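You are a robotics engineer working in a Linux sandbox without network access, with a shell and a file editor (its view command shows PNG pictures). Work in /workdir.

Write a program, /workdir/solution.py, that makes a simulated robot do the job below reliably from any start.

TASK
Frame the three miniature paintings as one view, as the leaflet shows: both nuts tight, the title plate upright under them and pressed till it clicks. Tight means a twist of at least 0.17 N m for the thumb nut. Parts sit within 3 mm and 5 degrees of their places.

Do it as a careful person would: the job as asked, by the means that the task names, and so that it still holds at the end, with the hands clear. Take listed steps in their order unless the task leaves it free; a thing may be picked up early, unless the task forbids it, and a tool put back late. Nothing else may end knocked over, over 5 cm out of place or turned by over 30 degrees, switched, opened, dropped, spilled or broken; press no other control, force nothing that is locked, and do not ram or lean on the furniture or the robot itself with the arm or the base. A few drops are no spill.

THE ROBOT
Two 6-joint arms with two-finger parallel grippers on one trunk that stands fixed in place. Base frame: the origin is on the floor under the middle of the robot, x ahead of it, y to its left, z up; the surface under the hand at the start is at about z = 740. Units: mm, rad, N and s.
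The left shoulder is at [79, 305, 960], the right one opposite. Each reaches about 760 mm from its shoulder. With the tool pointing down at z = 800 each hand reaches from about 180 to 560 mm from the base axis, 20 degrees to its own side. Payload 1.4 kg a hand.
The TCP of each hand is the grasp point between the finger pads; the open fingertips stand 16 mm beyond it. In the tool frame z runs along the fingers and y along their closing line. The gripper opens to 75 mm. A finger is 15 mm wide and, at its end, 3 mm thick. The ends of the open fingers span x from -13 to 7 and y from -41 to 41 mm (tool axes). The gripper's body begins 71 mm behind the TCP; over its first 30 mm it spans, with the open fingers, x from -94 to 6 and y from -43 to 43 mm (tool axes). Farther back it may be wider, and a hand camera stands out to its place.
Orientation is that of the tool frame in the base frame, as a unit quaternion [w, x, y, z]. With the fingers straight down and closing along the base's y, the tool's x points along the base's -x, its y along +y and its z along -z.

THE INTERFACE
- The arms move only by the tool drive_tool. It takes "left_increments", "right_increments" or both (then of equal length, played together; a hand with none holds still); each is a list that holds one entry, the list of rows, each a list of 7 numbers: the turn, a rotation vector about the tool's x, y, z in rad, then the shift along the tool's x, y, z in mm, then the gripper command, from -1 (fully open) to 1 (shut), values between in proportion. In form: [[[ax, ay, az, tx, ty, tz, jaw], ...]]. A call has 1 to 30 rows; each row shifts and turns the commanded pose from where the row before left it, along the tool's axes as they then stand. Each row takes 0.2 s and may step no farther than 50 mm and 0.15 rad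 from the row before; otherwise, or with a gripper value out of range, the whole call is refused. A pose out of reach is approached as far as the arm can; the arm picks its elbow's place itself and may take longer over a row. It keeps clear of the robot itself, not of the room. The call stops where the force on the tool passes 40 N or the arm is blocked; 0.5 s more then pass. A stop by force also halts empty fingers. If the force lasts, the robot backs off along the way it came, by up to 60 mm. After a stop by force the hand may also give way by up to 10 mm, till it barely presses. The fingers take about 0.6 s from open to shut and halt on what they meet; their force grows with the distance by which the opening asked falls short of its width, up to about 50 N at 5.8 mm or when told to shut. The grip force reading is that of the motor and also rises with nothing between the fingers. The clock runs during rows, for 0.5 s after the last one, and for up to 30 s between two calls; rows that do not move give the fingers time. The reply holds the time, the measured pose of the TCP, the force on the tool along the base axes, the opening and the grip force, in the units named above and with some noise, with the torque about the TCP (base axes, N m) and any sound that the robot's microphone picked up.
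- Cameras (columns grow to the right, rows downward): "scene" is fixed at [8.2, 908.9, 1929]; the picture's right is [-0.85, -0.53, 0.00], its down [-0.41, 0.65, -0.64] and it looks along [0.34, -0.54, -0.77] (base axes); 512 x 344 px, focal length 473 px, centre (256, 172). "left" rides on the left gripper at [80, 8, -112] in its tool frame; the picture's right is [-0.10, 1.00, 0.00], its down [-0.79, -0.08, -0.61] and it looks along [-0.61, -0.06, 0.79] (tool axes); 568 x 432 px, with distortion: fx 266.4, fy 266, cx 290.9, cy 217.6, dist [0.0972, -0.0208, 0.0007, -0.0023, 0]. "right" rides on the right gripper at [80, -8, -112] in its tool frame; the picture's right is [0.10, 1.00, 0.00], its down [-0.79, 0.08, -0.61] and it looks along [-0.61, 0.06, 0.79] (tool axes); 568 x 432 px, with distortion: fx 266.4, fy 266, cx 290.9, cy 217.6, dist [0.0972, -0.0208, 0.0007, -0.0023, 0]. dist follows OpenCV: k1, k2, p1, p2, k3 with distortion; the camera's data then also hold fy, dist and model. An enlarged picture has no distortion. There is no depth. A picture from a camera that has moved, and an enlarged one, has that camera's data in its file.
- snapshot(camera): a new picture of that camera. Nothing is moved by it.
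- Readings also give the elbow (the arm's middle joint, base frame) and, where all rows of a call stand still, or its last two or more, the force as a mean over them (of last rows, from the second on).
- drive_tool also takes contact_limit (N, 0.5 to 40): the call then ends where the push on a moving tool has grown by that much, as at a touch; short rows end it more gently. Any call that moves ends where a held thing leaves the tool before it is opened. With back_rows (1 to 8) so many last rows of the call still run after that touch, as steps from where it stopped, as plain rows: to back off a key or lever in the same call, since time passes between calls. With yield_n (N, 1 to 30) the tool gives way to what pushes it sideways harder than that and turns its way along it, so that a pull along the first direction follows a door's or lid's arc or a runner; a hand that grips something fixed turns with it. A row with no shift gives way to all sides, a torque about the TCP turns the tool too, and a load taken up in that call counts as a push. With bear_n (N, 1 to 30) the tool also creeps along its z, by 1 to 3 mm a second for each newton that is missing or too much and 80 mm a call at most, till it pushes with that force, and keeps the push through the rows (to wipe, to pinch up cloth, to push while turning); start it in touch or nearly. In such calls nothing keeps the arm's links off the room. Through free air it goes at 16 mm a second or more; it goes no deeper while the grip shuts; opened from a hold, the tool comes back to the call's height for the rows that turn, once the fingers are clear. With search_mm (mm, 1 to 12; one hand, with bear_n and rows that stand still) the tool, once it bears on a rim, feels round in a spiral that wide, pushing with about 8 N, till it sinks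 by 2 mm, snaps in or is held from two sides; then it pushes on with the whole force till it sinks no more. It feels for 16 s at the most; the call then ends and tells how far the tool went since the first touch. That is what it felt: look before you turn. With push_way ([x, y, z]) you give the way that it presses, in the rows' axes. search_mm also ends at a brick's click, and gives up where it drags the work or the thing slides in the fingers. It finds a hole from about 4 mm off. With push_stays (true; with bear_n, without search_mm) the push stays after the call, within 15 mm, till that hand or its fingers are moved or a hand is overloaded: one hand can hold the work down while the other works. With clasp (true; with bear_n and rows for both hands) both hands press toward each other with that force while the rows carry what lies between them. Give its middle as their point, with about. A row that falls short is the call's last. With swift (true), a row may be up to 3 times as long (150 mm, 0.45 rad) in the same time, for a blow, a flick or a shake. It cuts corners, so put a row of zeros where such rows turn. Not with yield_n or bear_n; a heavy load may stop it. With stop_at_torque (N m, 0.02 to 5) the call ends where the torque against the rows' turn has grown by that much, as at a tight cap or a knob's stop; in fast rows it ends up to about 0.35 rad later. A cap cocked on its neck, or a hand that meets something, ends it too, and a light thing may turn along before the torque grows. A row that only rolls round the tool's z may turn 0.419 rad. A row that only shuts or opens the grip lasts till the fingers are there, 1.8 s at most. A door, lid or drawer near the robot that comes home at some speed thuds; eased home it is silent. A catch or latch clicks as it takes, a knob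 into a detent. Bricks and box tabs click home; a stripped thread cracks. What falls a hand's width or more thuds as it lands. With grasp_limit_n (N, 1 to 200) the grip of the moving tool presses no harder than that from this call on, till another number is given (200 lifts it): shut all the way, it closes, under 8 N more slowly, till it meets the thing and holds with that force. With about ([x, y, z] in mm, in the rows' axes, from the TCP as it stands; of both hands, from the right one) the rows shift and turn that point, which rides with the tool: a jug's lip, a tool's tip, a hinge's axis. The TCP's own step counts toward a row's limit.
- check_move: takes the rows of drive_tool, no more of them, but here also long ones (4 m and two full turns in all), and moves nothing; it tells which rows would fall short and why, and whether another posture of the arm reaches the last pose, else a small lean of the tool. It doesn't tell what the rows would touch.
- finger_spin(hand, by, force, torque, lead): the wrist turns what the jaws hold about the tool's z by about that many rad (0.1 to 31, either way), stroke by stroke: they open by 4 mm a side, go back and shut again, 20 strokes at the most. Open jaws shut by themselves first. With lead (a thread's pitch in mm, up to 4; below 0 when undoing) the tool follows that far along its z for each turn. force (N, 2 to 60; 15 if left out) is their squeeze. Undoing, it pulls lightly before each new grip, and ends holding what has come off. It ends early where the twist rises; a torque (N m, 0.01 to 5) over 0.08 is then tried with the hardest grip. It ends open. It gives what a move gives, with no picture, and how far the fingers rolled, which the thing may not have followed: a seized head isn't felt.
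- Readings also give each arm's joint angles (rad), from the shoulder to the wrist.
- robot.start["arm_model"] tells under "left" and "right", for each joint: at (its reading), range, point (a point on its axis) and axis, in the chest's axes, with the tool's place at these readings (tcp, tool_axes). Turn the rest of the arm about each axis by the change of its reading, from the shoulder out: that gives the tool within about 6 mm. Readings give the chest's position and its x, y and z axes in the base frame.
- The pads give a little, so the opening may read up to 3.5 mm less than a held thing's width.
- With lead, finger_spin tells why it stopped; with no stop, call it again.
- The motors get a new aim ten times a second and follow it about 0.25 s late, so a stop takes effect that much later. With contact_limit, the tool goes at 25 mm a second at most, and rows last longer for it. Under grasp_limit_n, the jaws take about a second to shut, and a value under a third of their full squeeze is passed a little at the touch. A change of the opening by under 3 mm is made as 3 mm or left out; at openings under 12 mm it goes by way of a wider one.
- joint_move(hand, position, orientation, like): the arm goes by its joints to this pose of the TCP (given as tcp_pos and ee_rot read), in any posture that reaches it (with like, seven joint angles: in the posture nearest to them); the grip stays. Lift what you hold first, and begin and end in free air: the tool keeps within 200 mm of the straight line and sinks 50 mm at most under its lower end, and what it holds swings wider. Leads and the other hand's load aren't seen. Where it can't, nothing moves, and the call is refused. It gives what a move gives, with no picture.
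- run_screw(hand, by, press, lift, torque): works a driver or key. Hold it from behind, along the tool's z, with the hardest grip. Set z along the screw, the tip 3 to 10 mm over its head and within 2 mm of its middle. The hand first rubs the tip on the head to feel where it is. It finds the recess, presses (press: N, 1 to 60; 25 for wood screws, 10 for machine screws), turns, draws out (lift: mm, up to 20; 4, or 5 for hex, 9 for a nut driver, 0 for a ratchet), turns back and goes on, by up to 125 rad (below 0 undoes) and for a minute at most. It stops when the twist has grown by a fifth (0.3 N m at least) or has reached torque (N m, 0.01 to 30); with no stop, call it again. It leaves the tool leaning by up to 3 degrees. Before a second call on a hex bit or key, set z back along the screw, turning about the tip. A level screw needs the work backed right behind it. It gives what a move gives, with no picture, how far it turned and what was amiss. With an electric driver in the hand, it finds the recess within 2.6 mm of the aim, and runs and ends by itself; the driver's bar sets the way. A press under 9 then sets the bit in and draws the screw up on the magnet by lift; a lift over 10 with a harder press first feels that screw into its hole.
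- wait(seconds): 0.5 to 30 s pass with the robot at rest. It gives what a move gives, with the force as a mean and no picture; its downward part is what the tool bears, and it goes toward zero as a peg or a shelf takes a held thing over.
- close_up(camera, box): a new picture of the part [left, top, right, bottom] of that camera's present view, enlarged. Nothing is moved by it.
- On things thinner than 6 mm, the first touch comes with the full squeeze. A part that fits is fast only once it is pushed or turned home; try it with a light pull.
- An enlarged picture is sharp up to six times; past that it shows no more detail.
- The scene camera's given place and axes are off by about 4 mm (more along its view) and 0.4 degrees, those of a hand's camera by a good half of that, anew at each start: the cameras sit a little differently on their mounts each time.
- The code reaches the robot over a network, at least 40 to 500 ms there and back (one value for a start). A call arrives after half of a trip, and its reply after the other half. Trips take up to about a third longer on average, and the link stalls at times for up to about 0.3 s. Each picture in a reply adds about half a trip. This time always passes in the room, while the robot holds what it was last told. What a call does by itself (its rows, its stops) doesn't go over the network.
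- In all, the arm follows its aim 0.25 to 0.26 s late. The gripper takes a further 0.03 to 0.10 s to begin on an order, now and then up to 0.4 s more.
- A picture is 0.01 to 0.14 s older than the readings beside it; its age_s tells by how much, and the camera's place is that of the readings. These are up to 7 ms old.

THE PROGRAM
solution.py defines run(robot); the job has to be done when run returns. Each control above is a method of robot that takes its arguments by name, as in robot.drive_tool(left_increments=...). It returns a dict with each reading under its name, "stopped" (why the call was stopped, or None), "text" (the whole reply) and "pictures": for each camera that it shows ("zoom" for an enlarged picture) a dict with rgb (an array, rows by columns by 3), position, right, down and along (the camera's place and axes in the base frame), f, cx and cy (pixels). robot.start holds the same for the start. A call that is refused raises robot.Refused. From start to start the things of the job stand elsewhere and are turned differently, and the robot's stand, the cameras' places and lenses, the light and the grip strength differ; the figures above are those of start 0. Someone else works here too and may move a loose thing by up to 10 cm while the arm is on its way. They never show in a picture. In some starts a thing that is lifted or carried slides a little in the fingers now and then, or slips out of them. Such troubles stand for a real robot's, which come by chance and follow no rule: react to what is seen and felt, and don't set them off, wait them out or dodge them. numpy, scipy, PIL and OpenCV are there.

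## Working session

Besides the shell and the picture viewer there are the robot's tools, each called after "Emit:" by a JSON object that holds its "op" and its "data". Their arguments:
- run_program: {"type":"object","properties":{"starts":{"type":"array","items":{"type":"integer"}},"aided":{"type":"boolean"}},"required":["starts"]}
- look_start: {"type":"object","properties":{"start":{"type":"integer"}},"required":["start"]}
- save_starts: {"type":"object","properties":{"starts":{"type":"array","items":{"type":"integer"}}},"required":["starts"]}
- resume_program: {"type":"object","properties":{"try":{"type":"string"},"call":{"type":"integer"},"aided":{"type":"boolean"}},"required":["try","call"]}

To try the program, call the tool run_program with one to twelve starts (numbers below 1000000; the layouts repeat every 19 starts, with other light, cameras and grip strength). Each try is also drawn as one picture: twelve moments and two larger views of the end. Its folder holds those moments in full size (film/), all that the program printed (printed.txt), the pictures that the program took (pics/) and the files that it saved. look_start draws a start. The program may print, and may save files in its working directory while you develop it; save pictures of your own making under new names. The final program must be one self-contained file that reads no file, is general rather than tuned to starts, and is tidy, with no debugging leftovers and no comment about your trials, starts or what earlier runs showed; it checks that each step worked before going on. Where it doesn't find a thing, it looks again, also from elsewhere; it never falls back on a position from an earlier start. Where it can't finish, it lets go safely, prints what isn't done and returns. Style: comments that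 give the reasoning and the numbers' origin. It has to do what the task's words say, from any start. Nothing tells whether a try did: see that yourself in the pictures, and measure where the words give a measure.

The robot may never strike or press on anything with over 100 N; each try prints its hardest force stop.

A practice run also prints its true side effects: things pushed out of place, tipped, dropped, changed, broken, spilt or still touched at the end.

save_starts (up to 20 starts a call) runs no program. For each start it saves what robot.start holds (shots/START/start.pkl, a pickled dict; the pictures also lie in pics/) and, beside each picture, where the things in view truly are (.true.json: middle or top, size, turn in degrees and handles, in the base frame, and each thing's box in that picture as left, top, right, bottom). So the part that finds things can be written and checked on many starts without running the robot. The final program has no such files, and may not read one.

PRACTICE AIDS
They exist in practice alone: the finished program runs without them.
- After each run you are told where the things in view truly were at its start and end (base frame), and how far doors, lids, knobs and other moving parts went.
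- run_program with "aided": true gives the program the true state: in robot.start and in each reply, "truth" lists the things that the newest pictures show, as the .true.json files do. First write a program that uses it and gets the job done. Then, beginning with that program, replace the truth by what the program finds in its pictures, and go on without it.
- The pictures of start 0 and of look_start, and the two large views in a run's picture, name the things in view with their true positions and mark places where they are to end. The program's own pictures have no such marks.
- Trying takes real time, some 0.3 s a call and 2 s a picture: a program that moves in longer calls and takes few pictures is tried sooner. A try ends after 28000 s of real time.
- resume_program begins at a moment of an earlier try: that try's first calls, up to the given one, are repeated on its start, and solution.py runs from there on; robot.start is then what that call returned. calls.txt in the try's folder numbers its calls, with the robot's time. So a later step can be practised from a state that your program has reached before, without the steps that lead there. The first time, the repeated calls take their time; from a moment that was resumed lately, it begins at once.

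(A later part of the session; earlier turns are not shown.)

Emit:
{"op": "run_program", "data": {"starts": [1007,135,213,243,137,48], "aided": true}}

```text
start 1007: the program ran to its end; ended at 142 s after 66 calls; force stops 0; side effects: tr title is still touched; picture: runs/046_start1007/film.png
truly, at the start (base frame, mm): miniature painting middle [445.0, 426.0, 748.0], turned -34.0 degrees; miniature painting middle [363.0, -283.0, 748.0], turned 96.0 degrees; miniature painting middle [550.0, 333.0, 748.0], turned 69.0 degrees; marked long frame rail middle [751.0, -395.0, 750.0], turned 118.0 degrees; long frame rail middle [709.0, 356.0, 750.0], turned 92.0 degrees; short frame rail middle [418.0, 218.0, 750.0], turned -27.0 degrees; short frame rail middle [534.0, -269.0, 750.0], turned -13.0 degrees; thumb nut middle [583.0, 247.0, 747.0], turned 166.0 degrees; thumb nut middle [449.0, 526.0, 747.0], turned -96.0 degrees; title plate middle [570.0, -381.0, 755.0], turned -92.0 degrees; backing board middle [580.0, 0.0, 767.0], turned -90.0 degrees
truly, at the end (base frame, mm): miniature painting middle [445.0, 426.0, 748.0], turned -34.0 degrees; miniature painting middle [363.0, -283.0, 748.0], turned 96.0 degrees; miniature painting middle [550.0, 333.0, 748.0], turned 69.0 degrees; marked long frame rail middle [751.0, -395.0, 750.0], turned 118.0 degrees; long frame rail middle [709.0, 356.0, 750.0], turned 92.0 degrees; short frame rail middle [418.0, 218.0, 750.0], turned -27.0 degrees; short frame rail middle [534.0, -269.0, 750.0], turned -13.0 degrees; thumb nut middle [583.0, 247.0, 747.0], turned 166.0 degrees; thumb nut middle [449.0, 526.0, 747.0], turned -96.0 degrees; title plate middle [522.0, -15.0, 775.0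], turned -90.0 degrees; backing board middle [580.0, 0.0, 767.0], turned -90.0 degrees; leaflet middle [887.0, 28.0, 873.0], turned -93.0 degrees
 137 #49 foot glide [0.87 1.72 0.46] [-2.5  0.5  2.5]
 139 #50 foot push [ 1.8   0.92 -0.32] [-0.5  0.5  1.9]
 145 #54 gripped plate 13.7 [-0.45  2.97  5.69]
 169 #64 gauge 4.0 below -1.0 [4.8 -8.8 -4.8 | -1.3 0.5 -0.2] [('title plate', [517.0, -18.0, 761.0], -90.0, 7)]

start 135: the program ran to its end; ended at 122 s after 64 calls; force stops 0; side effects: tr title is still touched; picture: runs/046_start135/film.png
truly, at the start (base frame, mm): miniature painting middle [481.0, 230.0, 748.0], turned 11.0 degrees; miniature painting middle [700.0, -247.0, 748.0], turned 114.0 degrees; miniature painting middle [320.0, 52.0, 748.0], turned -130.0 degrees; marked long frame rail middle [762.0, -480.0, 750.0], turned -93.0 degrees; long frame rail middle [734.0, 266.0, 750.0], turned -42.0 degrees; short frame rail middle [560.0, 195.0, 750.0], turned -100.0 degrees; short frame rail middle [446.0, -357.0, 750.0], turned 2.0 degrees; thumb nut middle [583.0, 369.0, 747.0], turned -173.0 degrees; title plate middle [355.0, -464.0, 755.0], turned -67.0 degrees; plate rest middle [355.0, -464.0, 748.0], turned -67.0 degrees
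truly, at the end (base frame, mm): miniature painting middle [481.0, 230.0, 748.0], turned 11.0 degrees; miniature painting middle [700.0, -247.0, 748.0], turned 114.0 degrees; miniature painting middle [320.0, 52.0, 748.0], turned -130.0 degrees; marked long frame rail middle [762.0, -480.0, 750.0], turned -93.0 degrees; long frame rail middle [734.0, 266.0, 750.0], turned -42.0 degrees; short frame rail middle [560.0, 195.0, 750.0], turned -100.0 degrees; short frame rail middle [446.0, -357.0, 750.0], turned 2.0 degrees; thumb nut middle [583.0, 369.0, 747.0], turned -173.0 degrees; thumb nut middle [576.0, 322.0, 747.0], turned 32.0 degrees; title plate middle [473.0, -105.0, 764.0], turned -90.0 degrees; backing board middle [530.0, -100.0, 767.0], turned -90.0 degrees; plate rest middle [355.0, -463.0, 748.0], turned -68.0 degrees; leaflet middle [856.0, -83.0, 873.0], turned -88.0 degrees
 139 #48 foot glide [-0.08  0.5   0.65] [-1.1  0.8  2.9]
 140 #49 foot push [ 0.19 -0.36  0.66] [-0.4  0.6  2.9]
 143 #52 gripped plate 14.1 [-0.5   0.5  -1.13]
 167 #62 gauge -2.2 below -0.7 [-2.4 0.1 2.2 | 0.3 0.4 0.2] [('title plate', [476.0, -105.0, 760.0], -90.0, 2)]

start 213: the program ran to its end; ended at 128 s after 64 calls; force stops 0; side effects: tr title is still touched; picture: runs/046_start213/film.png
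truly, at the start (base frame, mm): miniature painting middle [557.0, 217.0, 748.0], turned -175.0 degrees; miniature painting middle [400.0, -404.0, 748.0], turned -108.0 degrees; miniature painting middle [486.0, 53.0, 748.0], turned -2.0 degrees; marked long frame rail middle [756.0, -561.0, 750.0], turned -106.0 degrees; long frame rail middle [461.0, 297.0, 750.0], turned -174.0 degrees; short frame rail middle [310.0, 208.0, 750.0], turned 33.0 degrees; short frame rail middle [275.0, -400.0, 750.0], turned 52.0 degrees; thumb nut middle [584.0, 86.0, 747.0], turned 3.0 degrees; thumb nut middle [472.0, -5.0, 747.0], turned -85.0 degrees; title plate middle [513.0, -594.0, 755.0], turned -63.0 degrees; backing board middle [530.0, -200.0, 767.0], turned -90.0 degrees
truly, at the end (base frame, mm): miniature painting middle [557.0, 217.0, 748.0], turned -175.0 degrees; miniature painting middle [400.0, -404.0, 748.0], turned -108.0 degrees; miniature painting middle [486.0, 53.0, 748.0], turned -2.0 degrees; marked long frame rail middle [756.0, -561.0, 750.0], turned -106.0 degrees; long frame rail middle [461.0, 297.0, 750.0], turned -174.0 degrees; short frame rail middle [310.0, 208.0, 750.0], turned 33.0 degrees; short frame rail middle [275.0, -400.0, 750.0], turned 52.0 degrees; thumb nut middle [472.0, -5.0, 747.0], turned -85.0 degrees; title plate middle [476.0, -209.0, 763.0], turned -90.0 degrees; backing board middle [530.0, -200.0, 767.0], turned -90.0 degrees; leaflet middle [820.0, -168.0, 873.0], turned -92.0 degrees; plate rest middle [512.0, -590.0, 748.0], turned -63.0 degrees
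 144 #48 foot glide [-2.06  0.89 -0.48] [-3.6  2.2  3. ]
 145 #49 foot push [-1.89  0.49 -0.19] [-0.4  0.2  2.3]
 150 #52 gripped plate 13.8 [-1.85  0.99 -0.84]
 175 #62 gauge -1.8 below -0.2 [-1.8 3.2 1.8 | 0.1 0.2 0.3] [('title plate', [479.0, -208.0, 760.0], -90.0, 0)]

start 243: the program ran to its end; ended at 148 s after 65 calls; force stops 0; side effects: tr title is still touched; picture: runs/046_start243/film.png
truly, at the start (base frame, mm): miniature painting middle [373.0, 78.0, 748.0], turned -53.0 degrees; miniature painting middle [518.0, -558.0, 748.0], turned -18.0 degrees; miniature painting middle [360.0, 210.0, 748.0], turned 71.0 degrees; marked long frame rail middle [596.0, -537.0, 750.0], turned -90.0 degrees; long frame rail middle [527.0, 268.0, 750.0], turned 90.0 degrees; short frame rail middle [250.0, 11.0, 750.0], turned -136.0 degrees; short frame rail middle [296.0, -461.0, 750.0], turned 146.0 degrees; thumb nut middle [461.0, 32.0, 747.0], turned -99.0 degrees; thumb nut middle [474.0, 211.0, 747.0], turned -16.0 degrees; title plate middle [473.0, -446.0, 755.0], turned -95.0 degrees; plate rest middle [473.0, -446.0, 748.0], turned -95.0 degrees; backing board middle [480.0, -200.0, 767.0], turned -90.0 degrees
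truly, at the end (base frame, mm): miniature painting middle [373.0, 78.0, 748.0], turned -53.0 degrees; miniature painting middle [518.0, -558.0, 748.0], turned -18.0 degrees; miniature painting middle [360.0, 210.0, 748.0], turned 71.0 degrees; marked long frame rail middle [596.0, -537.0, 750.0], turned -90.0 degrees; long frame rail middle [527.0, 268.0, 750.0], turned 90.0 degrees; short frame rail middle [250.0, 11.0, 750.0], turned -136.0 degrees; short frame rail middle [296.0, -461.0, 750.0], turned 146.0 degrees; thumb nut middle [461.0, 32.0, 747.0], turned -99.0 degrees; thumb nut middle [474.0, 211.0, 747.0], turned -16.0 degrees; title plate middle [428.0, -207.0, 762.0], turned -90.0 degrees; backing board middle [480.0, -200.0, 767.0], turned -90.0 degrees; leaflet middle [766.0, -255.0, 873.0], turned -98.0 degrees
 134 #48 foot glide [ 0.99  0.47 -1.25] [-0.9  0.6  2.2]
 136 #49 foot push [ 0.87  1.21 -0.97] [ 2.  -0.2  2.4]
 142 #52 gripped plate 13.9 [ 1.38  0.25 -0.32]
 171 #63 gauge -1.0 below -0.6 [0.4 2.4 1.0 | -0.1 -2.2 -0.0] [('title plate', [428.0, -206.0, 760.0], -90.0, 1)]

start 137: the program ran to its end; ended at 151 s after 64 calls; force stops 0; side effects: tr title is still touched; picture: runs/046_start137/film.png
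truly, at the start (base frame, mm): miniature painting middle [557.0, 217.0, 748.0], turned -175.0 degrees; miniature painting middle [400.0, -404.0, 748.0], turned -108.0 degrees; miniature painting middle [486.0, 53.0, 748.0], turned -2.0 degrees; marked long frame rail middle [756.0, -561.0, 750.0], turned -106.0 degrees; long frame rail middle [461.0, 297.0, 750.0], turned -174.0 degrees; short frame rail middle [310.0, 208.0, 750.0], turned 33.0 degrees; short frame rail middle [275.0, -400.0, 750.0], turned 52.0 degrees; thumb nut middle [584.0, 86.0, 747.0], turned 3.0 degrees; thumb nut middle [472.0, -5.0, 747.0], turned -85.0 degrees; title plate middle [513.0, -594.0, 755.0], turned -63.0 degrees; plate rest middle [513.0, -594.0, 748.0], turned -63.0 degrees; backing board middle [530.0, -200.0, 767.0], turned -90.0 degrees
truly, at the end (base frame, mm): miniature painting middle [557.0, 217.0, 748.0], turned -175.0 degrees; miniature painting middle [400.0, -404.0, 748.0], turned -108.0 degrees; miniature painting middle [486.0, 53.0, 748.0], turned -2.0 degrees; marked long frame rail middle [756.0, -561.0, 750.0], turned -106.0 degrees; long frame rail middle [461.0, 297.0, 750.0], turned -174.0 degrees; short frame rail middle [310.0, 208.0, 750.0], turned 33.0 degrees; short frame rail middle [275.0, -400.0, 750.0], turned 52.0 degrees; thumb nut middle [584.0, 86.0, 747.0], turned 3.0 degrees; thumb nut middle [472.0, -5.0, 747.0], turned -85.0 degrees; title plate middle [476.0, -212.0, 762.0], turned -90.0 degrees; backing board middle [530.0, -200.0, 767.0], turned -90.0 degrees; leaflet middle [820.0, -168.0, 873.0], turned -92.0 degrees; plate rest middle [511.0, -591.0, 748.0], turned -63.0 degrees
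 150 #47 foot glide [ 1.03  0.61 -0.55] [ 6.1 -3.  -0.5]
 152 #48 foot push [ 0.22 -0.3  -0.99] [-0.3 -0.1  0.5]
 158 #51 gripped plate 13.8 [ 0.11 -0.38 -0.09]
 190 #62 gauge -1.0 below -0.2 [2.4 1.1 1.0 | -0.8 0.1 -0.0] [('title plate', [477.0, -211.0, 760.0], -90.0, 1)]

start 48: the program ran to its end; ended at 128 s after 64 calls; force stops 0; side effects: tr title is still touched; picture: runs/046_start48/film.png
truly, at the start (base frame, mm): miniature painting middle [512.0, 320.0, 748.0], turned 44.0 degrees; miniature painting middle [350.0, -286.0, 748.0], turned 121.0 degrees; miniature painting middle [526.0, 169.0, 748.0], turned -25.0 degrees; marked long frame rail middle [596.0, -544.0, 750.0], turned 162.0 degrees; long frame rail middle [612.0, 56.0, 750.0], turned 92.0 degrees; short frame rail middle [413.0, 440.0, 750.0], turned -62.0 degrees; short frame rail middle [651.0, -308.0, 750.0], turned 69.0 degrees; thumb nut middle [617.0, 259.0, 747.0], turned -53.0 degrees; thumb nut middle [504.0, 438.0, 747.0], turned 81.0 degrees; title plate middle [452.0, -303.0, 755.0], turned -90.0 degrees; plate rest middle [452.0, -303.0, 748.0], turned -90.0 degrees; backing board middle [480.0, -50.0, 767.0], turned -90.0 degrees
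truly, at the end (base frame, mm): miniature painting middle [512.0, 320.0, 748.0], turned 44.0 degrees; miniature painting middle [350.0, -286.0, 748.0], turned 121.0 degrees; miniature painting middle [526.0, 169.0, 748.0], turned -25.0 degrees; marked long frame rail middle [596.0, -544.0, 750.0], turned 162.0 degrees; long frame rail middle [612.0, 56.0, 750.0], turned 92.0 degrees; short frame rail middle [413.0, 440.0, 750.0], turned -62.0 degrees; short frame rail middle [651.0, -308.0, 750.0], turned 69.0 degrees; thumb nut middle [617.0, 259.0, 747.0], turned -53.0 degrees; thumb nut middle [504.0, 438.0, 747.0], turned 81.0 degrees; title plate middle [427.0, -57.0, 763.0], turned -90.0 degrees; backing board middle [480.0, -50.0, 767.0], turned -90.0 degrees; plate rest middle [451.0, -303.0, 748.0], turned -90.0 degrees; leaflet middle [791.0, 2.0, 873.0], turned -85.0 degrees
 143 #48 foot glide [ 1.32 -0.26  0.88] [-0.9  0.2  4.5]
 144 #49 foot push [0.88 0.6  1.5 ] [2.1 0.2 3.1]
 149 #52 gripped plate 13.8 [1.29 0.12 0.18]
 172 #62 gauge -2.0 below -1.3 [-0.1 2.1 2.0 | -0.0 -2.2 -0.3] [('title plate', [428.0, -55.0, 760.0], -90.0, 0)]
```

```bash
cd /workdir; sed -n '/#46/,$p' runs/046_start1007/log.txt | cut -c1-220; grep -n "PLATE_GRIP" src/*.py; sed -n 1,130p src/h_plan.py
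```

```text
 131 #46 arrive [ 0.55 -2.11  2.68] 2.2
 132 #47 arrive [-1.77 -2.32  1.93] 2.9
 134 #48 arrive [ 0.   -4.51 -3.11] 4.5
 137 #49 foot glide [0.87 1.72 0.46] [-2.5  0.5  2.5]
 139 #50 foot push [ 1.8   0.92 -0.32] [-0.5  0.5  1.9]
 142 #52 arrive [ 1.35 -2.22 -3.52] 2.6
 144 #53 arrive [0.82 1.25 0.84] 1.5
 145 #54 gripped plate 13.7 [-0.45  2.97  5.69]
 149 #56 held 0.80 55 0 [-6.1 0.7 1.8 | 0.2 1.1 0.2]
 149 #56 route 4 0.8
 156 #58 held 0.78 58 0 [-1.9 0.6 5.7 | 0.2 -1.2 0.1]
 158 #59 board 0.53 168 [1.4 3.9 7.4 | -0.7 1.3 0.4] [168, 52]
 158 #59 to goal [-3.6 -0.2 36.0 | -1.2 -2.9 -0.0]
 162 #60 arrive [0.8  0.96 2.54] 1.3
 168 #63 held 0.82 61 0 [-4.2 0.4 3.5 | -0.0 0.2 -0.1]
 169 #64 board 0.57 195 [0.5 -0.9 0.0 | -0.1 -0.1 0.1] [195, 195]
 169 #64 gauge 4.0 below -1.0 [4.8 -8.8 -4.8 | -1.3 0.5 -0.2] [('title plate', [517.0, -18.0, 761.0], -90.0, 7)]
 173 #66 STATE end
src/g_things.py:29:PLATE_GRIP = Grip(15, 27, 15.3, 1, 2, (0, -12, 12), (0, -8, 8), 0, 8, 6, (-17, 17))
src/g_things.py:32:PLATE_GRIPS = PLATE_GRIP, END_GRIP
src/g_things.py:33:SMALL = NUT_GRIP, *PLATE_GRIPS
src/g_things.py:68:    things += [Thing('plate', PLATE_ON_REST, ('wood', 'brass', 'card'), (70, 42), PLATE_GRIP, top @ shift(0, -DOWEL_Y, -16))]
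src/h_plan.py:155:    roll, foot = share * grip.roll * DEG, shift(z=2 + 10 * (grip is PLATE_GRIP))
src/h_plan.py:202:        if not holder and thing.grip is not PLATE_GRIP:  # the plate goes straight from its rest to its place
src/h_plan.py:285:            off, far = grid(np.arange(-30, 31, 15) * DEG, np.arange(30, 45 if thing.grip is PLATE_GRIP else 170, 12))
src/i_bench.py:46:        path = route(arm, goal, bodies, [(WELL, HERE)]) if arm.load and arm.load[0].grip in PLATE_GRIPS else None
src/i_bench.py:167:                up = fit.pose[0, 0] if thing.grip is PLATE_GRIP else uprightness(views, thing, fit.pose)
src/i_bench.py:218:        if thing.grip in PLATE_GRIPS:  # from near by, its brass shows better than its pale rest
src/i_bench.py:219:            thing.grip, thing.size, thing.colours = END_GRIP if thing.shape is PLATE else PLATE_GRIP, (48, 14), ('brass',)
src/j_job.py:61:        foot = shift(z=REST_FOOT - PLATE_GRIP.floor) @ pose
src/j_job.py:84:        height = 1.0 if thing.grip in PLATE_GRIPS else 1.6  # the plate is but 4 mm thick
src/j_job.py:157:        awkward = move.taking > (1e9 if thing.grip is PLATE_GRIP else 3.5) and abs(thing.pose[2, 3]) + tilt(thing.pose) < 1e-6
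src/j_job.py:182:        if arm.room(goal @ grasp) < 0 and thing.grip is not PLATE_GRIP:
src/j_job.py:192:            if held.grip is PLATE_GRIP:  # it would topple if it were set down
src/j_job.py:265:        if thing.grip in PLATE_GRIPS and chosen == 0 and tilt(fit.pose) < 0.4:  # its distance is better known than seen
src/j_job.py:362:                if thing.grip in PLATE_GRIPS:
src/j_job.py:548:        plate.grip = PLATE_GRIP
# ---------------------------------------------------------------------------------------------
# Planning: where to grip, with which arm, and where to set a thing down in between.

def hand_points(opening):
    """Points on the hand, in the tool's frame, and the distance that each is to keep."""
    table, points = np.array(FINGER[::-1], float), []
    for z in 16, 9, 2, -6, -18, -31, -45, -64:
        back, front, inner, outer = (np.interp(z, table[:, 0], table[:, k]) for k in range(1, 5))
        points += [(x, side * (opening / 2 + y), z, 1 + (16 - z) / 16) for x in np.linspace(back, front, 3 + (z < 0))
                   for y in (inner, outer)[z > -10:] for side in (-1, 1)]
    points += [(x, y, z, 8) for x in (-94, -60, -26, 7) for y in (-43, 0, 43) for z in (-70, -101)]
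    points += [(x, y, z, 12) for x, z in ((64, -124), (97, -99), (111, -117), (78, -143)) for y in (-29, 0, 29)]  # the camera
    points += [(40, 0, -125, 26), (-44, 0, -135, 46), (-44, 0, -190, 46)]  # its bracket and the wrist
    return np.array(points)[:, :3], np.array(points)[:, 3]


def skin(shape):
    """Points on a shape's lower and upper edges, no more than 12 mm apart."""
    low, high = shape.low, shape.high
    x, y, z = grid(np.linspace(low[0], high[0], int((high[0] - low[0]) / 12) + 2),
                   np.linspace(low[1], high[1], int((high[1] - low[1]) / 12) + 2), (low[2], high[2]))
    return np.stack([x, y, z], -1)


def clearance(points, keep, bodies, table=True):
    """For each set of points (sets, n, 3): the least of their distances from anything, less `keep`.
    It is exact up to 40 mm."""
    keep = np.broadcast_to(keep, points.shape[:-1])
    gaps = np.minimum(points[..., 2] - keep if table else np.full(keep.shape, 40.0), 40)
    for shape, T in bodies:
        corners = apply(T, shape.corners)
        reach = (keep + 40)[..., None]
        near = ((points > corners.min(0) - reach) & (points < corners.max(0) + reach)).all(-1)
        for middle, half in shape.blocks if near.any() else ():
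            out = abs(apply(inv(T @ middle), points[near])) - half
            gaps[near] = np.minimum(gaps[near], length(np.maximum(out, 0)) + np.minimum(out.max(-1), 0) - keep[near])
    return gaps.min(-1)


def hand_clearance(tools, opening, bodies, table=True):
    points, keep = hand_points(opening)
    return clearance(apply(tools, points), keep, bodies, table)


def strain(arm, tools):
    """A cost that grows as tool poses, and those 25 mm above them, come near the arm's limits."""
    room = np.minimum(arm.room(tools), arm.room(shift(z=25) @ tools))
    return np.where(room > 4, 3 * np.exp(-np.maximum(room - 4, 0) / 10), np.inf)


def ease(arm, tools, opening, bodies):
    """The cost of coming down on each of these tool poses, infinite where that cannot be done.
    The arm is soft, so a fingertip may come down on something in the last 3 mm."""
    cost = strain(arm, tools)
    can = np.isfinite(cost)
    if can.any():
        gap = np.min([hand_clearance(shift(z=z) @ tools[can], opening, bodies) for z in (3, 20)], axis=0)
        cost[can] += np.where(gap > 0, 0.5 * np.exp(-np.maximum(gap, 0) / 2), np.inf)
    return cost


def grasps(thing, final):
    """Tool poses in a thing's frame, closing along its y, and what each costs. Lean is about the
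    closing line, camera down if above 0; cant is about the thing's x, and gives a shallower bite.
    A final grasp is one fit for the assembly."""
    grip = thing.grip
    spots = grip.final_spots if final else grip.spots
    spin, x, lean, cant = grid(np.arange(grip.spins) * 2 * np.pi / grip.spins, spots, np.arange(-40, 56, 5) * DEG,
                               np.unique(np.linspace(-1, 1, 7) * grip.cant) * DEG)
    G = turn(2, spin + grip.across) @ shift(x) @ turn(0, cant) @ turn(1, -lean) @ DOWN @ inv(PAD)
    tips = [(x, side * (grip.open / 2 + FINGER[0][4]), 16) for x in FINGER[0][1:3] for side in (-1, 1)]
    # At the greatest cant the lower fingertip is pressed on the table, along which it then closes.
    G[:, 2, 3] += grip.floor - (grip.floor + 1.8) * abs(cant) / max(grip.cant * DEG, 1e-9) - apply(G, tips)[..., 2].min(-1)
    bite = thing.shape.high[2] - apply(G, [(1, side * grip.width / 2, 16) for side in (-1, 1)])[..., 2].max(-1)
    cost = (lean / 0.7) ** 2 + abs(cant) * grip.width / 2 + ((x - spots[0]) / 70) ** 2
    good = bite > grip.bite
    return G[good], cost[good] * (1.0 if final else 0.6)


def fallen_grasps(thing, wedged):
    """The like for a thing that lies anyhow: they close along whichever of its axes is about level.
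    One that is wedged in may also be taken on the level over its corners, less deep, or off its middle."""
    grip = thing.grip
    spins, overs = np.arange(grip.spins) * 2 * np.pi / grip.spins, (0, np.pi / 2)[:1 + (grip.cant > 20)]
    makeshifts = ((0, 1), (0, 3, 6), (0, -2.5, 2.5, -5, 5)[:1 + 4 * (grip in SMALL)]) if wedged else [(0,)] * 3
    spin, over, x, lean, askew, shallow, aside = grid(spins, overs, grip.spots, np.arange(-40, 51, 5) * DEG, *makeshifts)
    frames = shift(*thing.shape.centre) @ shift(x) @ turn(0, over) @ turn(2, spin + grip.across)
    up = (thing.pose @ frames)[:, 2, :3]
    frames = frames @ turn(1, np.arctan2(up[:, 0], up[:, 2])) @ turn(0, -askew * np.arcsin(up[:, 1].clip(-1, 1)))
    G = shift(aside) @ turn(1, -lean) @ DOWN @ inv(PAD)
    # The pads go to its middle, or as low as the table lets them. On a rail they stay 2 mm higher,
    # so that its edge comes down first when it is tipped.
    under = apply(inv(frames), thing.shape.points)[..., 2].min(1)
    tips = apply(G, [(x, 0, 16) for x in FINGER[0][1:3]])[..., 2].min(1)
    G[:, 2, 3] += np.maximum(under - 0.5 - tips, 2 * thing.slim + shallow)
    cost = 0.6 * (lean / 0.7) ** 2 + (x / 70) ** 2 + 3 * abs(up[:, 1]) + 5 * askew + 2 * shallow + abs(aside)
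    good = (abs(up[:, 1]) < 0.75) & (abs(up[:, 1]) >= 0.1 * askew)
    return (frames @ G)[good], cost[good]


def squared(thing, G):
    """Grasps once the squeeze has rolled the thing flat against the pads, about the top edge that
    the higher finger meets."""
    cant = np.arcsin(G[..., 2, 1].clip(-1, 1)) * np.sign(G[..., 1, 1])
    cant *= (abs(cant) > 1e-6) & (abs(cant) < (thing.grip.cant + 1) * DEG)
    edge = shift(0, np.sign(cant) * thing.grip.width / 2, thing.shape.high[2])
    G = edge @ turn(0, -cant) @ inv(edge) @ G
    G[..., 1, 3] *= cant == 0
    return G


def tipped(thing, G, angles):
    """Poses on the table, at the origin, of a thing held by a grasp and tipped by these angles."""
    axis = np.eye(3)[0] if thing.slim else unit(G[:3, 1] * [1, 1, 0])
    poses = twist(np.multiply.outer(angles, np.r_[0, 0, 0, axis]))
    poses[..., 2, 3] = -apply(poses, thing.shape.points)[..., 2].min(-1)
    return poses


def laying(thing, G, wanted):
    """The cost and the pose of setting a thing down as near to a wanted tilt as the hand can get to the table.
    From 35 degrees off, a rail or a nut falls the rest of the way; from farther off it takes another move."""
    off = np.arange(-180, 180, 3) * DEG
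    poses = tipped(thing, G, wanted + off)
    cost = np.where(hand_clearance(shift(z=3) @ poses @ G, thing.grip.width + 4, ()) > 0.3, 4 * off ** 2, np.inf)
    return cost.min(), poses[cost.argmin()]


def strokes(arm, nut, bodies):
    """For each lean of the hand, the longest clockwise stroke that an arm can give a nut on its stud:
```

```bash
cd /workdir; sed -n 140,632p src/j_job.py
```

```text
        settled = shift(z=pose[2, 3] - thing.pose[2, 3]) @ level_frame(thing.pose) @ inv(level_frame(pose)) @ pose
        thing.pose = settled if steady else None

    def set_aside(self, arm):
        """Lays the load on the table, where it can be looked at and taken anew."""
        thing, grasp = arm.load
        thing.pose = arm.pose @ inv(grasp)
        move = plan(self.arms, thing, self.obstacles(thing), arm)
        if move.arm is None:
            raise Setback('no room to lay the %s down' % thing.name)
        self.set_down(arm, move.to)

    def options(self, thing, *without):
        """The best move by gripping a thing, the best by dragging it, and the lesser of their costs."""
        bodies = self.obstacles(thing, *without)
        move = plan(self.arms, thing, bodies)
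        # Drawing the plate near would take its rest along, so that is the last resort.
        awkward = move.taking > (1e9 if thing.grip is PLATE_GRIP else 3.5) and abs(thing.pose[2, 3]) + tilt(thing.pose) < 1e-6
        pull = plan_drag(self.arms, thing, bodies) if awkward else Move()
        return move, pull, min(move.taking, pull.cost)

    def make_room(self, thing, effort):
        """Moves a loose part away, if without it a thing would be much easier to get. True if there is one."""
        points = apply(thing.pose[None], skin(thing.shape))
        for other in self.things.values():
            loose = other is not thing and other.pose is not None and not other.placed and other.shape is not PLATE_ON_REST
            if loose and clearance(points, 30, [(other.shape, other.pose)], table=False)[0] < 30:
                other.pose = levelled(other.pose)
                move = plan(self.arms, other, self.obstacles(other))
                say('ROOM', other.name, '%.1f' % effort, '%.1f' % move.taking, '%.1f' % self.options(thing, other)[2])  #dev
                if move.taking < effort and self.options(thing, other)[2] < effort - 2:
                    if self.pick(other, move):
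                        self.set_aside(move.arm)
                    return True
        return False

    def bring(self, arm, goal):
        """Carries the load over its place. Returns the pose in which to put it in, as it lies in the fingers."""
        thing, grasp = arm.load
        if thing.shape is not NUT:
            cost, goals = endings(arm, thing, grasp[None], self.obstacles(thing))
            goal = goals[0] if np.isfinite(cost[0]) else goal
        if arm.room(goal @ grasp) < 0 and thing.grip is not PLATE_GRIP:
            raise Setback('the %s lies badly in the fingers' % thing.name)
        sag = 25 if thing.grip is LONG_GRIP else 14  # the arm comes to rest low, and a long rail's far end lower still
        self.carry(arm, shift(z=max(thing.grip.entry + sag, CARRY - 12 - goal[2, 3])) @ goal)
        return goal

    def fetch(self, thing):
        """Gets a thing into a hand that can put it in, over its place. Returns the arm and the pose to put it in."""
        for arm in filter(self.holds, self.arms):  # left from a setback
            held = arm.load[0]
            if held.grip is PLATE_GRIP:  # it would topple if it were set down
                return arm, self.bring(arm, thing.goal)
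            self.set_aside(arm)
            self.seek(held, held.last_seen)
        for _ in range(12):
            if thing.pose is None:
                self.seek(thing, thing.last_seen)
            thing.pose = levelled(thing.pose)
            move, pull, effort = self.options(thing)
            say('PLAN', thing.name, move.arm and (move.arm.name, move.final, '%.1f' % move.cost, pp(move.grasp), pp(move.to)))  #dev
            if effort > 5 and self.make_room(thing, effort):
                continue
            if move.arm is None and pull.arm is None:
                move = plan(self.arms, thing, self.obstacles(thing), wedged=True)
                say('WEDGED', move.arm and (move.arm.name, '%.1f' % move.cost, pp(thing.pose @ move.grasp), pp(move.to)))  #dev
            if pull.cost < move.taking:
                self.drag(thing, pull)
            elif move.arm is None:
                around, thing.pose = thing.pose[:3, 3], None
                thing.last_seen = around
                raise Setback('the %s cannot be gripped where it lies' % thing.name)
            elif self.pick(thing, move):
                if move.final:
                    return move.arm, self.bring(move.arm, move.to)
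                self.set_down(move.arm, move.to)
        raise Setback('the %s could not be brought within reach' % thing.name)

    # ----- seeing where the load is

    def sight(self, arm):
        """A picture whose camera is placed by the frame as far as it is built."""
        view, placed = arm.snapshot(), [t for t in self.things.values() if t.placed]
        if arm.load:
            arm.load[0].pose = arm.pose @ inv(arm.load[1])
        frame = Shape(BOARD.solids + [Solid(apply(t.pose, s.points), s.paint) for t in placed for s in t.shape.solids])
        fits = [refine([view], frame, HERE, [2.5] * 3 + [0.01] * 3, self.bodies(*placed)[1:], arm.pose, reaches=reaches, gap=5)
                for reaches in ((9, 6, 4, 3), (4, 3))]
        # The arm's model is good to a few mm, so a fit that is far from it has taken one edge for another.
        moved = [length(((fit.pose - HERE) @ arm.pose)[:3, 3]) for fit in fits]
        fit, moved = max(zip(fits, moved), key=lambda v: v[0].support * np.exp(-(v[1] / 12) ** 2))
        show_fit(fit, 'board')  #dev
        say('board %.2f %d' % (fit.score, fit.support), pp(inv(arm.pose) @ fit.pose @ arm.pose), [int(f.support) for f in fits])  #dev
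        if fit.score > 0.3 and fit.support > 25 and moved < 7:
            arm.learn(view, fit, arm.pose)
            view.pose = inv(fit.pose) @ view.pose
        view.tool = view.pose @ inv(arm.camera_in_tool())
        return view

    def inspect(self, arm):
        """Sees how the load lies in the fingers: as it was taken, or else as it has slid since."""
        thing, grasp = arm.load
        spots = apply(inv(grasp), skin(thing.shape))
        spots = spots[length(spots) < 100]
        view = arm.close_up(apply(arm.pose, np.vstack([spots + 6, spots - 6])))
        tool, others, small = arm.pose, self.bodies(thing), thing.grip in SMALL
        pivot = tool @ PAD @ turn(0, np.pi / 2)
        # A small part shows too little to tell its tilt, but the pads have squared it.
        # Held by its ends, the plate shows only parallel edges, which tell even less.
        spin = 0.02 if thing.grip is END_GRIP else 0.3
        guesses = [(arm.taken[0], 4, IN_HAND * ([1, 1, 0.5, 0.3, 0.3, spin] if small else 1))]
        canted = abs(arm.taken[0] - arm.taken[1])[:3, :3].max() > 0.05
        guesses += [(arm.taken[1], 4, 3 * IN_HAND)] * int(canted) + [(grasp, 4, 3 * IN_HAND), (grasp, 14, 3 * IN_HAND)]
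        fit, chosen = Fit(None), 0
        for k, (guess, slack, spread) in enumerate(guesses):
            other = fit_near(view, thing.shape, tool @ inv(guess), others, slack, spread, pivot)
            if other.support > (1.25 if small else 1.1) * fit.support:
                fit, chosen = other, k
            if fit.score > 0.7 and k >= canted:
                break
        show_fit(fit, 'held ' + thing.name)  #dev
        say('held %.2f %d' % (fit.score, fit.support), chosen, fit.pose is not None and pp(arm.taken[0] @ inv(tool) @ fit.pose))  #dev
        if fit.score < 0.2:
            raise Setback('the %s was not seen in the fingers' % thing.name)
        if thing.grip in PLATE_GRIPS and chosen == 0 and tilt(fit.pose) < 0.4:  # its distance is better known than seen
            seen, known = (apply(T, 20 * UP) for T in (fit.pose, tool @ inv(arm.taken[0])))
            fit.pose = slid(fit.pose, view.pose[:3, 3], seen, (known - seen)[2])
        arm.load = thing, inv(fit.pose) @ tool

    def measure(self, arm, goal):
        """Returns the pose, as the arm reckons it, at which the tool would have the load at its goal."""
        self.check_hold(arm)
        self.inspect(arm)
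        view = self.sight(arm)
        say('to goal', pp(inv(goal) @ view.tool @ inv(arm.load[1])))  #dev
        return arm.pose @ inv(view.tool) @ goal @ arm.load[1]

    def gauge(self, arm, goal):
        """Stands the plate on the rail, beside its holes. Its height is then known, and with that how deep
        it lies in the fingers; the camera looks aslant, so an error in that is one sideways, too."""
        plate = arm.load[0]
        stand = shift(7 * np.sign(arm.base[0, 3]), 0, plate.grip.entry) @ goal
        tool = self.measure(arm, stand)
        arm.arrive(shift(z=6) @ tool, (2, 3), tries=2)
        arm.glide(shift(z=-3) @ tool, speed=3)
        arm.push(shift(z=arm.height(tool)) @ tool, 2)
        self.check_hold(arm)
        self.inspect(arm)
        view = self.sight(arm)
        seen = view.tool @ inv(arm.load[1])
        rise = np.clip((apply(stand, 10 * UP) - apply(seen, 10 * UP))[2], -4, 4)
        grasp = inv(slid(seen, view.pose[:3, 3], apply(seen, 20 * UP), rise)) @ view.tool
        arm.load, arm.taken = (plate, grasp), (grasp, grasp)
        below = 16 - apply(grasp, np.concatenate(finger_hulls(arm.opening)[:2]))[:, 2].min()
        say('gauge', '%.1f below %.1f' % (rise, below), pp(inv(stand) @ seen), truth_of('title'))  #dev
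        arm.relax()
        if below > 3:  # the fingertips would meet the rail before the pins are half in
            self.release(arm, 40)
            raise Setback('the plate lay too deep in the fingers')
        arm.glide(shift(z=10) @ tool, speed=8)

    # ----- putting a thing in its place

    @staticmethod
    def guides(arm):
        """The points of the load that meet its guides, in the tool's frame."""
        return apply(inv(arm.load[1]), [(x, 0, 0) for x in arm.load[0].grip.guides])

    def line_up(self, arm, goal):
        """Brings the load to just over what guides it. Returns the tool's pose for the seat."""
        grip = arm.load[0].grip
        over, near = shift(z=grip.entry + 3), 1.3 if grip is PAINTING_GRIP else 0.9
        for look in range(4):
            seat = self.measure(arm, goal)
            aside, up = arm.miss(over @ seat, self.guides(arm))
            if look and aside < near + 0.25 * look and abs(up).max() < 3:
                break
            arm.arrive(over @ seat, (near, 1.8), self.guides(arm), 3)
        if arm.miss(over @ seat, self.guides(arm))[0] > 8:
            arm.load[0].failures.append((arm, seat))
            raise Setback('the %s cannot be brought over its place' % arm.load[0].name)
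        return seat

    @staticmethod
    def sink(arm, seat):
        """Lets the load down in steps, feeling for the way where it sticks. Returns the height that is left."""
        entry = arm.load[0].grip.entry
        reached = entry + 3
        while reached > 2.5:
            before, level = reached, max(reached - 9, 0)
            arm.glide(shift(z=level) @ seat, speed=3)
            reached = arm.height(seat)
            say('level %.1f' % level, apply(arm.pose, PAD[:3, 3]) - apply(seat, PAD[:3, 3]), force(arm))  #dev
            if reached > level + 2:  # once on its guides it cannot stray, so it is swayed harder
                arm.push(shift(z=reached - 1) @ seat, 2.5, sway=4 if reached > entry - 4 else 8)
                reached = arm.height(seat)
                say('swayed', apply(arm.pose, PAD[:3, 3]) - apply(seat, PAD[:3, 3]), force(arm))  #dev
            if reached > before - 3:
                return reached
        arm.push(seat, 3)
        return arm.height(seat)

    @staticmethod
    def caught(arm):
        """Whether the load stays behind on a pull of 2.5 N, up and aside, which is too light to lift the board."""
        start = arm.pose
        arm.glide(shift(*12 * (UP + unit((arm.base - start)[:3, 3] * [1, 1, 0]))) @ start, speed=6)
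        way = length(apply(arm.pose, PAD[:3, 3]) - apply(start, PAD[:3, 3]))
        say('PULL %.1f' % way, apply(arm.pose, PAD[:3, 3]) - apply(start, PAD[:3, 3]), force(arm))  #dev
        arm.glide(start, speed=6)
        return way < 8

    def lower(self, arm, goal):
        """Lowers the load onto its guides and down to its seat. Returns the height that is left."""
        thing = arm.load[0]
        entry, each = thing.grip.entry, 3 if thing.grip in SMALL else 1
        # A long rail that is held tipped binds on its dowels; it slides home once it is let go.
        enough = entry - 7 if thing.grip is LONG_GRIP and tilt(goal) > 5 * DEG else min(entry / 2, 5)
        stale, nudge = True, np.zeros(3)
        for attempt in range(4 * each):
            if stale or attempt % each == 0:
                if thing.grip in PLATE_GRIPS:
                    self.gauge(arm, goal)
                seat = self.line_up(arm, goal)
            # The place may have been seen wrong, so further tries are spread round it.
            aim = shift(*nudge + turn(2, GOLDEN_ANGLE * attempt)[:3, 0] * min(0.9 * attempt ** 0.5, 3)) @ seat
            if attempt:
                arm.arrive(shift(z=entry + 3) @ aim, (1, 1.8), self.guides(arm), 2)
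            felt = self.sink(arm, aim)
            arm.relax()
            self.check_hold(arm)
            stale = felt < enough + 2
            say('felt %.1f' % felt, attempt, truth_on_board(thing))  #dev
            if stale:
                seen = self.measure(arm, goal)
                aside, ends = arm.miss(seen, self.guides(arm))
                say('heights %.1f' % arm.height(seen), ends, truth_on_board(thing))  #dev
                # It may also have slid down beside its guides. A picture alone may be 3 mm off, and at times more.
                left = (felt + arm.height(seen)) / 2
                if left + max(aside - 3, 0) / 2 < enough and np.ptp(ends) < 15:
                    return left
                if thing.shape is NUT and self.caught(arm):  # by its thread it would draw the board out of its cradle
                    return left
            if thing.shape is NUT and felt > enough:
                # It stands on the stud, where the hand gives by 1 mm. The camera looks aslant, so a nut that
                # was seen too low was also seen too far from it, and one seen too high too near.
                nudge = unit((arm.pose @ arm.mount - arm.pose)[:3, 3] * [1, 1, 0]) * np.clip(felt - entry + 1, -2.5, 2.5)
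            arm.glide(shift(z=entry + 6) @ aim, speed=8)
        thing.failures.append((arm, seat))
        raise Setback('the %s would not go on' % thing.name)

    def seated(self, arm, thing, rise=0.0):
        """Looks whether a thing that was let go lies in its place: that must explain the pictures about as well
        as any pose near it. If not, it is given the pose that does, or none."""
        goal, grip, views = shift(z=rise) @ thing.goal, thing.grip, []
        ends = np.array([(x, 0, 0) for x in grip.guides], float)
        for look in range(2):
            thing.pose, thing.last_seen = goal, goal[:3, 3]
            views.append(self.sight(arm))
            others, spin = self.bodies(thing), 1 / max(grip.guides[-1], 30)
            flat = refine(views, thing.shape, goal, [1.5, 1.5, 0.3, 0.003, 0.003, spin], others, reaches=(8, 5, 3))
            loose = [4, 4, 8, 0.1, 0.1, 4 * spin]
            starts = [flat.pose, shift(z=grip.entry) @ goal, fit_near(views[-1], thing.shape, goal, others, 10, loose).pose]
            starts += [goal @ shift(z=grip.entry / 2) @ turn(1, k * grip.entry * spin / 2) for k in (-1, 1)]
            free = max((refine(views, thing.shape, goal, loose, others, start=s, reaches=(8, 5, 3)) for s in starts),
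                       key=lambda f: f.support)
            share = flat.support / max(free.support, 1e-9)
            off, free_off = (length(apply(fit.pose, ends) - apply(goal, ends)).max() for fit in (flat, free))
            show_fit(flat, 'seated ' + thing.name)  #dev
            say('SEATED', thing.name, '%.2f %d share %.2f off %.1f' % (flat.score, flat.support, share, off), pp(inv(goal) @ flat.pose), pp(inv(goal) @ free.pose), truth_on_board(thing))  #dev
            # One picture cannot tell a thing that is too high from one that is too near, and a long rail fills two.
            if look or (share > 0.9 and flat.score > 0.45 and off < grip.play - 0.6 and grip is not LONG_GRIP):
                break
            points = apply(goal, skin(thing.shape))
            far = length(points - arm.pose[:3, 3])
            pose = vantage(arm, points[far >= np.median(far)] if grip is LONG_GRIP else points, self.obstacles(), unlike=views)
            if pose is None:
                break
            self.travel(arm, pose, 75)
        say('upright', uprightness(views, thing, flat.pose))  #dev
        if uprightness(views, thing, flat.pose) < -0.25:
            thing.pose = None
            return False
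        if (share > 0.8 or free_off < 3.5) and flat.score > 0.25 and off < grip.play:
            return True
        thing.pose = shift(z=max(goal[2, 3] - free.pose[2, 3], 0)) @ free.pose if free.score > 0.3 else None
        return False

    def dropped_in(self, thing):
        """Looks whether a thing that was lost over its place lies there."""
        if thing.pose is not None or length((thing.last_seen - thing.goal[:3, 3])[:2]) > 30:
            return False
        arm, around = self.nearest_arm(thing.goal[:3, 3]), thing.last_seen
        pose = vantage(arm, apply(thing.goal, skin(thing.shape)), self.obstacles())
        if pose is not None:
            self.travel(arm, pose, 75)
            if self.seated(arm, thing):
                return True
        thing.pose, thing.last_seen = None, around
        return False

    def put_in(self, thing):
        if not self.dropped_in(thing):
            arm, goal = self.fetch(thing)
            self.lower(arm, goal)
            self.release(arm, 40)
            if not self.seated(arm, thing):
                thing.pose = None
                raise Setback('the %s does not lie right' % thing.name)
        thing.placed = True

    # ----- the nuts

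    @staticmethod
    def twist_on(arm):
        """The clockwise twist on the hand (N m): the mean of the reading and of the roll joint's wind-up."""
        wound = (arm.q - inverse(inv(arm.foot) @ arm.aim)[0])[5] * STIFFNESS[5]
        return (arm.reply[arm.name + '_moment'][2] + wound) / 2

    def tighten(self, arm, axis, grasp, angle, limit):
        """Turns on in steps of 3 degrees, each some 0.05 N m. Returns the greatest twist."""
        arm.grip(0, grasp_limit_n=200)
        twists = [0.0]
        for angle in np.arange(angle + 3 * DEG, limit, 3 * DEG)[:12]:
            arm.steer(axis @ turn(2, -angle) @ grasp)
            twists.append(self.twist_on(arm))
            if twists[-1] > TIGHT or (len(twists) > 4 and twists[-1] < TIGHT / 2):
                break
        say('tighten', np.array(twists), arm.opening)  #dev
        return max(twists)

    def stroke(self, arm, nut, axis, grasp, span):
        """Turns the nut in the fingers clockwise. True once it is tight."""
        angles = np.linspace(0, span, int(span / 0.25) + 2)[1:]
        stopped = arm.steer(axis @ turn(2, -angles) @ grasp, swift=True, stop_at_torque=0.12)
        angle = wrap(-heading(inv(axis) @ arm.pose @ inv(grasp)) - span / 2) + span / 2
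        say('stroke %.0f %.2f' % (angle / DEG, self.twist_on(arm)), arm.opening, stopped, nut_truth())  #dev
        if not 20 < arm.opening < 27:
            raise Setback('the fingers came off the %s' % nut.name)
        nut.turned += angle
        twist_reached = self.tighten(arm, axis, grasp, angle, span + 4 * DEG) if stopped or self.twist_on(arm) > TIGHT / 2 else 0
        # A weak grip slips on the nut short of that. Several readings that come near it are as sure as one that is over.
        nut.strained += twist_reached > 0.8 * TIGHT
        return twist_reached > TIGHT or nut.strained > 4

    def run_down(self, arm, nut):
        """Screws a nut on its stud down, stroke by stroke, until it is tight."""
        _, grasp, start, span = strokes(arm, nut, self.obstacles(nut))[0]
        over, first = shift(z=22), start @ grasp
        for _ in range(int(2 * np.pi * (THREAD / PITCH + 4) / span) + 3):
            # The hand goes back above the nut: it wanders by 5 mm on the way, and could catch on the rail.
            arm.grip(nut.grip.open)
            angle = wrap(-heading(inv(start) @ arm.pose @ inv(grasp)) - span / 2) + span / 2
            back = over @ start @ turn(2, -np.linspace(angle, 0, int(abs(angle) / 0.33) + 2)) @ grasp
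            arm.steer(np.concatenate([back[:1], back, shift(z=np.array([22, 14, 8, 4, 0])) @ first]), swift=True)
            aside, up = arm.miss(first, [PAD[:3, 3]])
            say('back', apply(arm.pose, PAD[:3, 3]) - apply(first, PAD[:3, 3]))  #dev
            if aside > 2.5 or abs(up[0]) > 2.5:
                arm.arrive(first, (2, 2))
            arm.grip(0, grasp_limit_n=35)
            if self.stroke(arm, nut, shift(z=-2) @ start, grasp, span):
                return
        raise Setback('the %s does not get tight' % nut.name)

    def start_thread(self, nut):
        """Sets a nut on its stud and gives it a first turn before letting go. Returns the arm."""
        arm, goal = self.fetch(nut)
        if self.lower(arm, goal) < -3.7:  # half way between where the thread stops it and where the rail does
            raise Setback('the %s slid past its thread, so it is upside down' % nut.name)
        span = min(strokes(arm, nut, self.obstacles(nut)), key=lambda way: abs(way[1][2, 0] - arm.taken[0][2, 0]))[3]
        arm.grip(0, grasp_limit_n=35)
        nut.pose, nut.turned, nut.strained, arm.load = nut.goal, 0.0, 0, None
        self.stroke(arm, nut, shift(z=-5) @ goal, inv(goal) @ arm.pose, span)
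        return arm

    def return_to(self, nut):
        """Goes back to a nut that was set on its stud. Returns the arm.
        Lifting one that is on would lift the board, so it is taken anew only if it is seen elsewhere."""
        arm = min(self.arms, key=lambda a: (strokes(a, nut, self.obstacles(nut)) + [[np.inf]])[0][0])
        _, grasp, start, _ = strokes(arm, nut, self.obstacles(nut))[0]
        over = arm.within_reach(shift(z=35) @ start @ grasp)
        self.travel(arm, over, nut.grip.open)
        if not self.seated(arm, nut, max(THREAD - PITCH * nut.turned / (2 * np.pi), 0)):
            if nut.pose is None:
                self.seek(nut, nut.last_seen)
            if length((nut.pose - nut.goal)[:2, 3]) > 8:
                nut.turned = None
                return self.start_thread(nut)
        nut.pose = nut.goal
        self.travel(arm, over, nut.grip.open)
        return arm

    def screw_on(self, nut):
        arm = self.start_thread(nut) if nut.turned is None else self.return_to(nut)
        self.run_down(arm, nut)
        say('turns', nut.turned / 2 / np.pi, nut_truth())  #dev
        arm.relax()
        arm.grip(nut.grip.open)
        arm.glide(shift(z=20) @ arm.pose, arm.within_reach(shift(z=40) @ arm.pose), speed=15)
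        if not self.seated(arm, nut):
            raise Setback('the %s does not lie right' % nut.name)
        nut.placed = True

    # ----- the plate

    def press(self, plate):
        """Presses the plate home with the shut fingertips, harder each time, till it is heard to snap."""
        plate.grip = PLATE_GRIP
        G, cost = grasps(plate, True)
        tips = np.array([(x, 0, 16) for x in FINGER[0][1:3]])
        ends = apply(G, tips)
        # A leaning hand touches with one corner of its tips; that goes on the plate's middle,
        # which stands 1.3 mm proud until it has snapped.
        share = np.clip(0.5 + (ends[:, 0, 2] - ends[:, 1, 2]) / 3, 0, 1)[:, None]
        points = tips[0] + share * (tips[1] - tips[0])
        tools = plate.goal @ shift(*(21.3 * UP - ends[:, 0] - share * (ends[:, 1] - ends[:, 0])).T) @ G
        costs = np.array([cost + ease(arm, tools, 0, self.obstacles(plate)) + plate.grudge(arm, tools) for arm in self.arms])
        side, k = np.unravel_index(costs.argmin(), costs.shape)
        arm, tool, point = self.arms[side], tools[k], points[k]
        plate.failures.append((arm, tool))  # a second try is made in another way
        self.travel(arm, arm.within_reach(shift(z=25) @ tool), 0)
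        self.sight(arm)
        arm.arrive(shift(z=5) @ tool, (1.2, 2), [point])
        arm.glide(shift(z=-3) @ tool, speed=3)
        heard = False
        for force_n in 5, 10, 14, 18, 22, 26, 30:
            aside, up = arm.miss(tool, [point])
            # If it stands this high under a light push, its pins are not in their holes.
            if aside > 5 or (force_n == 10 and up[0] > 2.5) or arm.push(shift(z=up[0]) @ tool, force_n, point):
                break
            say('press', force_n, apply(arm.pose, point) - apply(tool, point), force(arm), truth_of('title'))  #dev
            if heard:  # that was one more, in case only one pin had gone home
                break
            heard = arm.heard_snap
        arm.relax()
        arm.glide(shift(z=20) @ arm.pose, arm.within_reach(shift(z=45) @ arm.pose), speed=15)
        arm.grip(plate.grip.open + 20)
        return arm

    def fit_plate(self, plate):
        if not plate.placed:
            for arm in self.arms:
                arm.heard_snap = False
            self.put_in(plate)
        arm = self.press(plate)
        if not any(a.heard_snap for a in self.arms):
            plate.placed = self.seated(arm, plate)
            plate.pose = plate.goal if plate.placed else None
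            raise Setback('the plate did not click in')

    # ----- the whole

    def recover(self):
        """Takes the hands up from what they touch. A load that is still held stays in the fingers."""
        for arm in self.arms:
            if not arm.parked:
                arm.relax()
                if arm.load and not self.holds(arm):
                    (thing, grasp), arm.load = arm.load, None
                    thing.pose, thing.last_seen = None, (arm.pose @ inv(grasp))[:3, 3]
                if not arm.load:
                    arm.grip(min(arm.opening + 12, 75))
                arm.glide(arm.within_reach(shift(z=max(CARRY + 25 - arm.pose[2, 3], 5)) @ arm.pose))

    def persist(self, step, *things):
        """Does a step, with new tries after a setback. Returns what stood in its way at last, or None."""
        for _ in range(10):
            try:
                if self.trouble:
                    self.recover()
                self.trouble = None
                return step(*things)
            except Exception as setback:  # a refused call, or a fit that breaks down on an odd picture, is one too
                say('SETBACK', setback, '' if isinstance(setback, Setback) else __import__('traceback').format_exc())  #dev
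                save_state(self, 'setback')  #dev
                print('Setback: %s.' % setback)
                self.trouble = setback
                self.setbacks += 1
        return self.trouble

    def withdraw(self):
        """Lays down whatever is still held, and takes both hands away."""
        for arm in filter(self.holds, self.arms):
            self.set_aside(arm)
        for arm in self.arms:
            self.park(arm)

    def steps(self):
        """The leaflet's steps, in its order."""
        names = 'yellow painting', 'blue painting', 'green painting', 'plain rail', 'marked rail', 'left rail', 'right rail'
        fastening = [(self.screw_on, 'left nut'), (self.screw_on, 'right nut'), (self.fit_plate, 'plate')]
        return [(self.put_in, name) for name in names] + fastening
```

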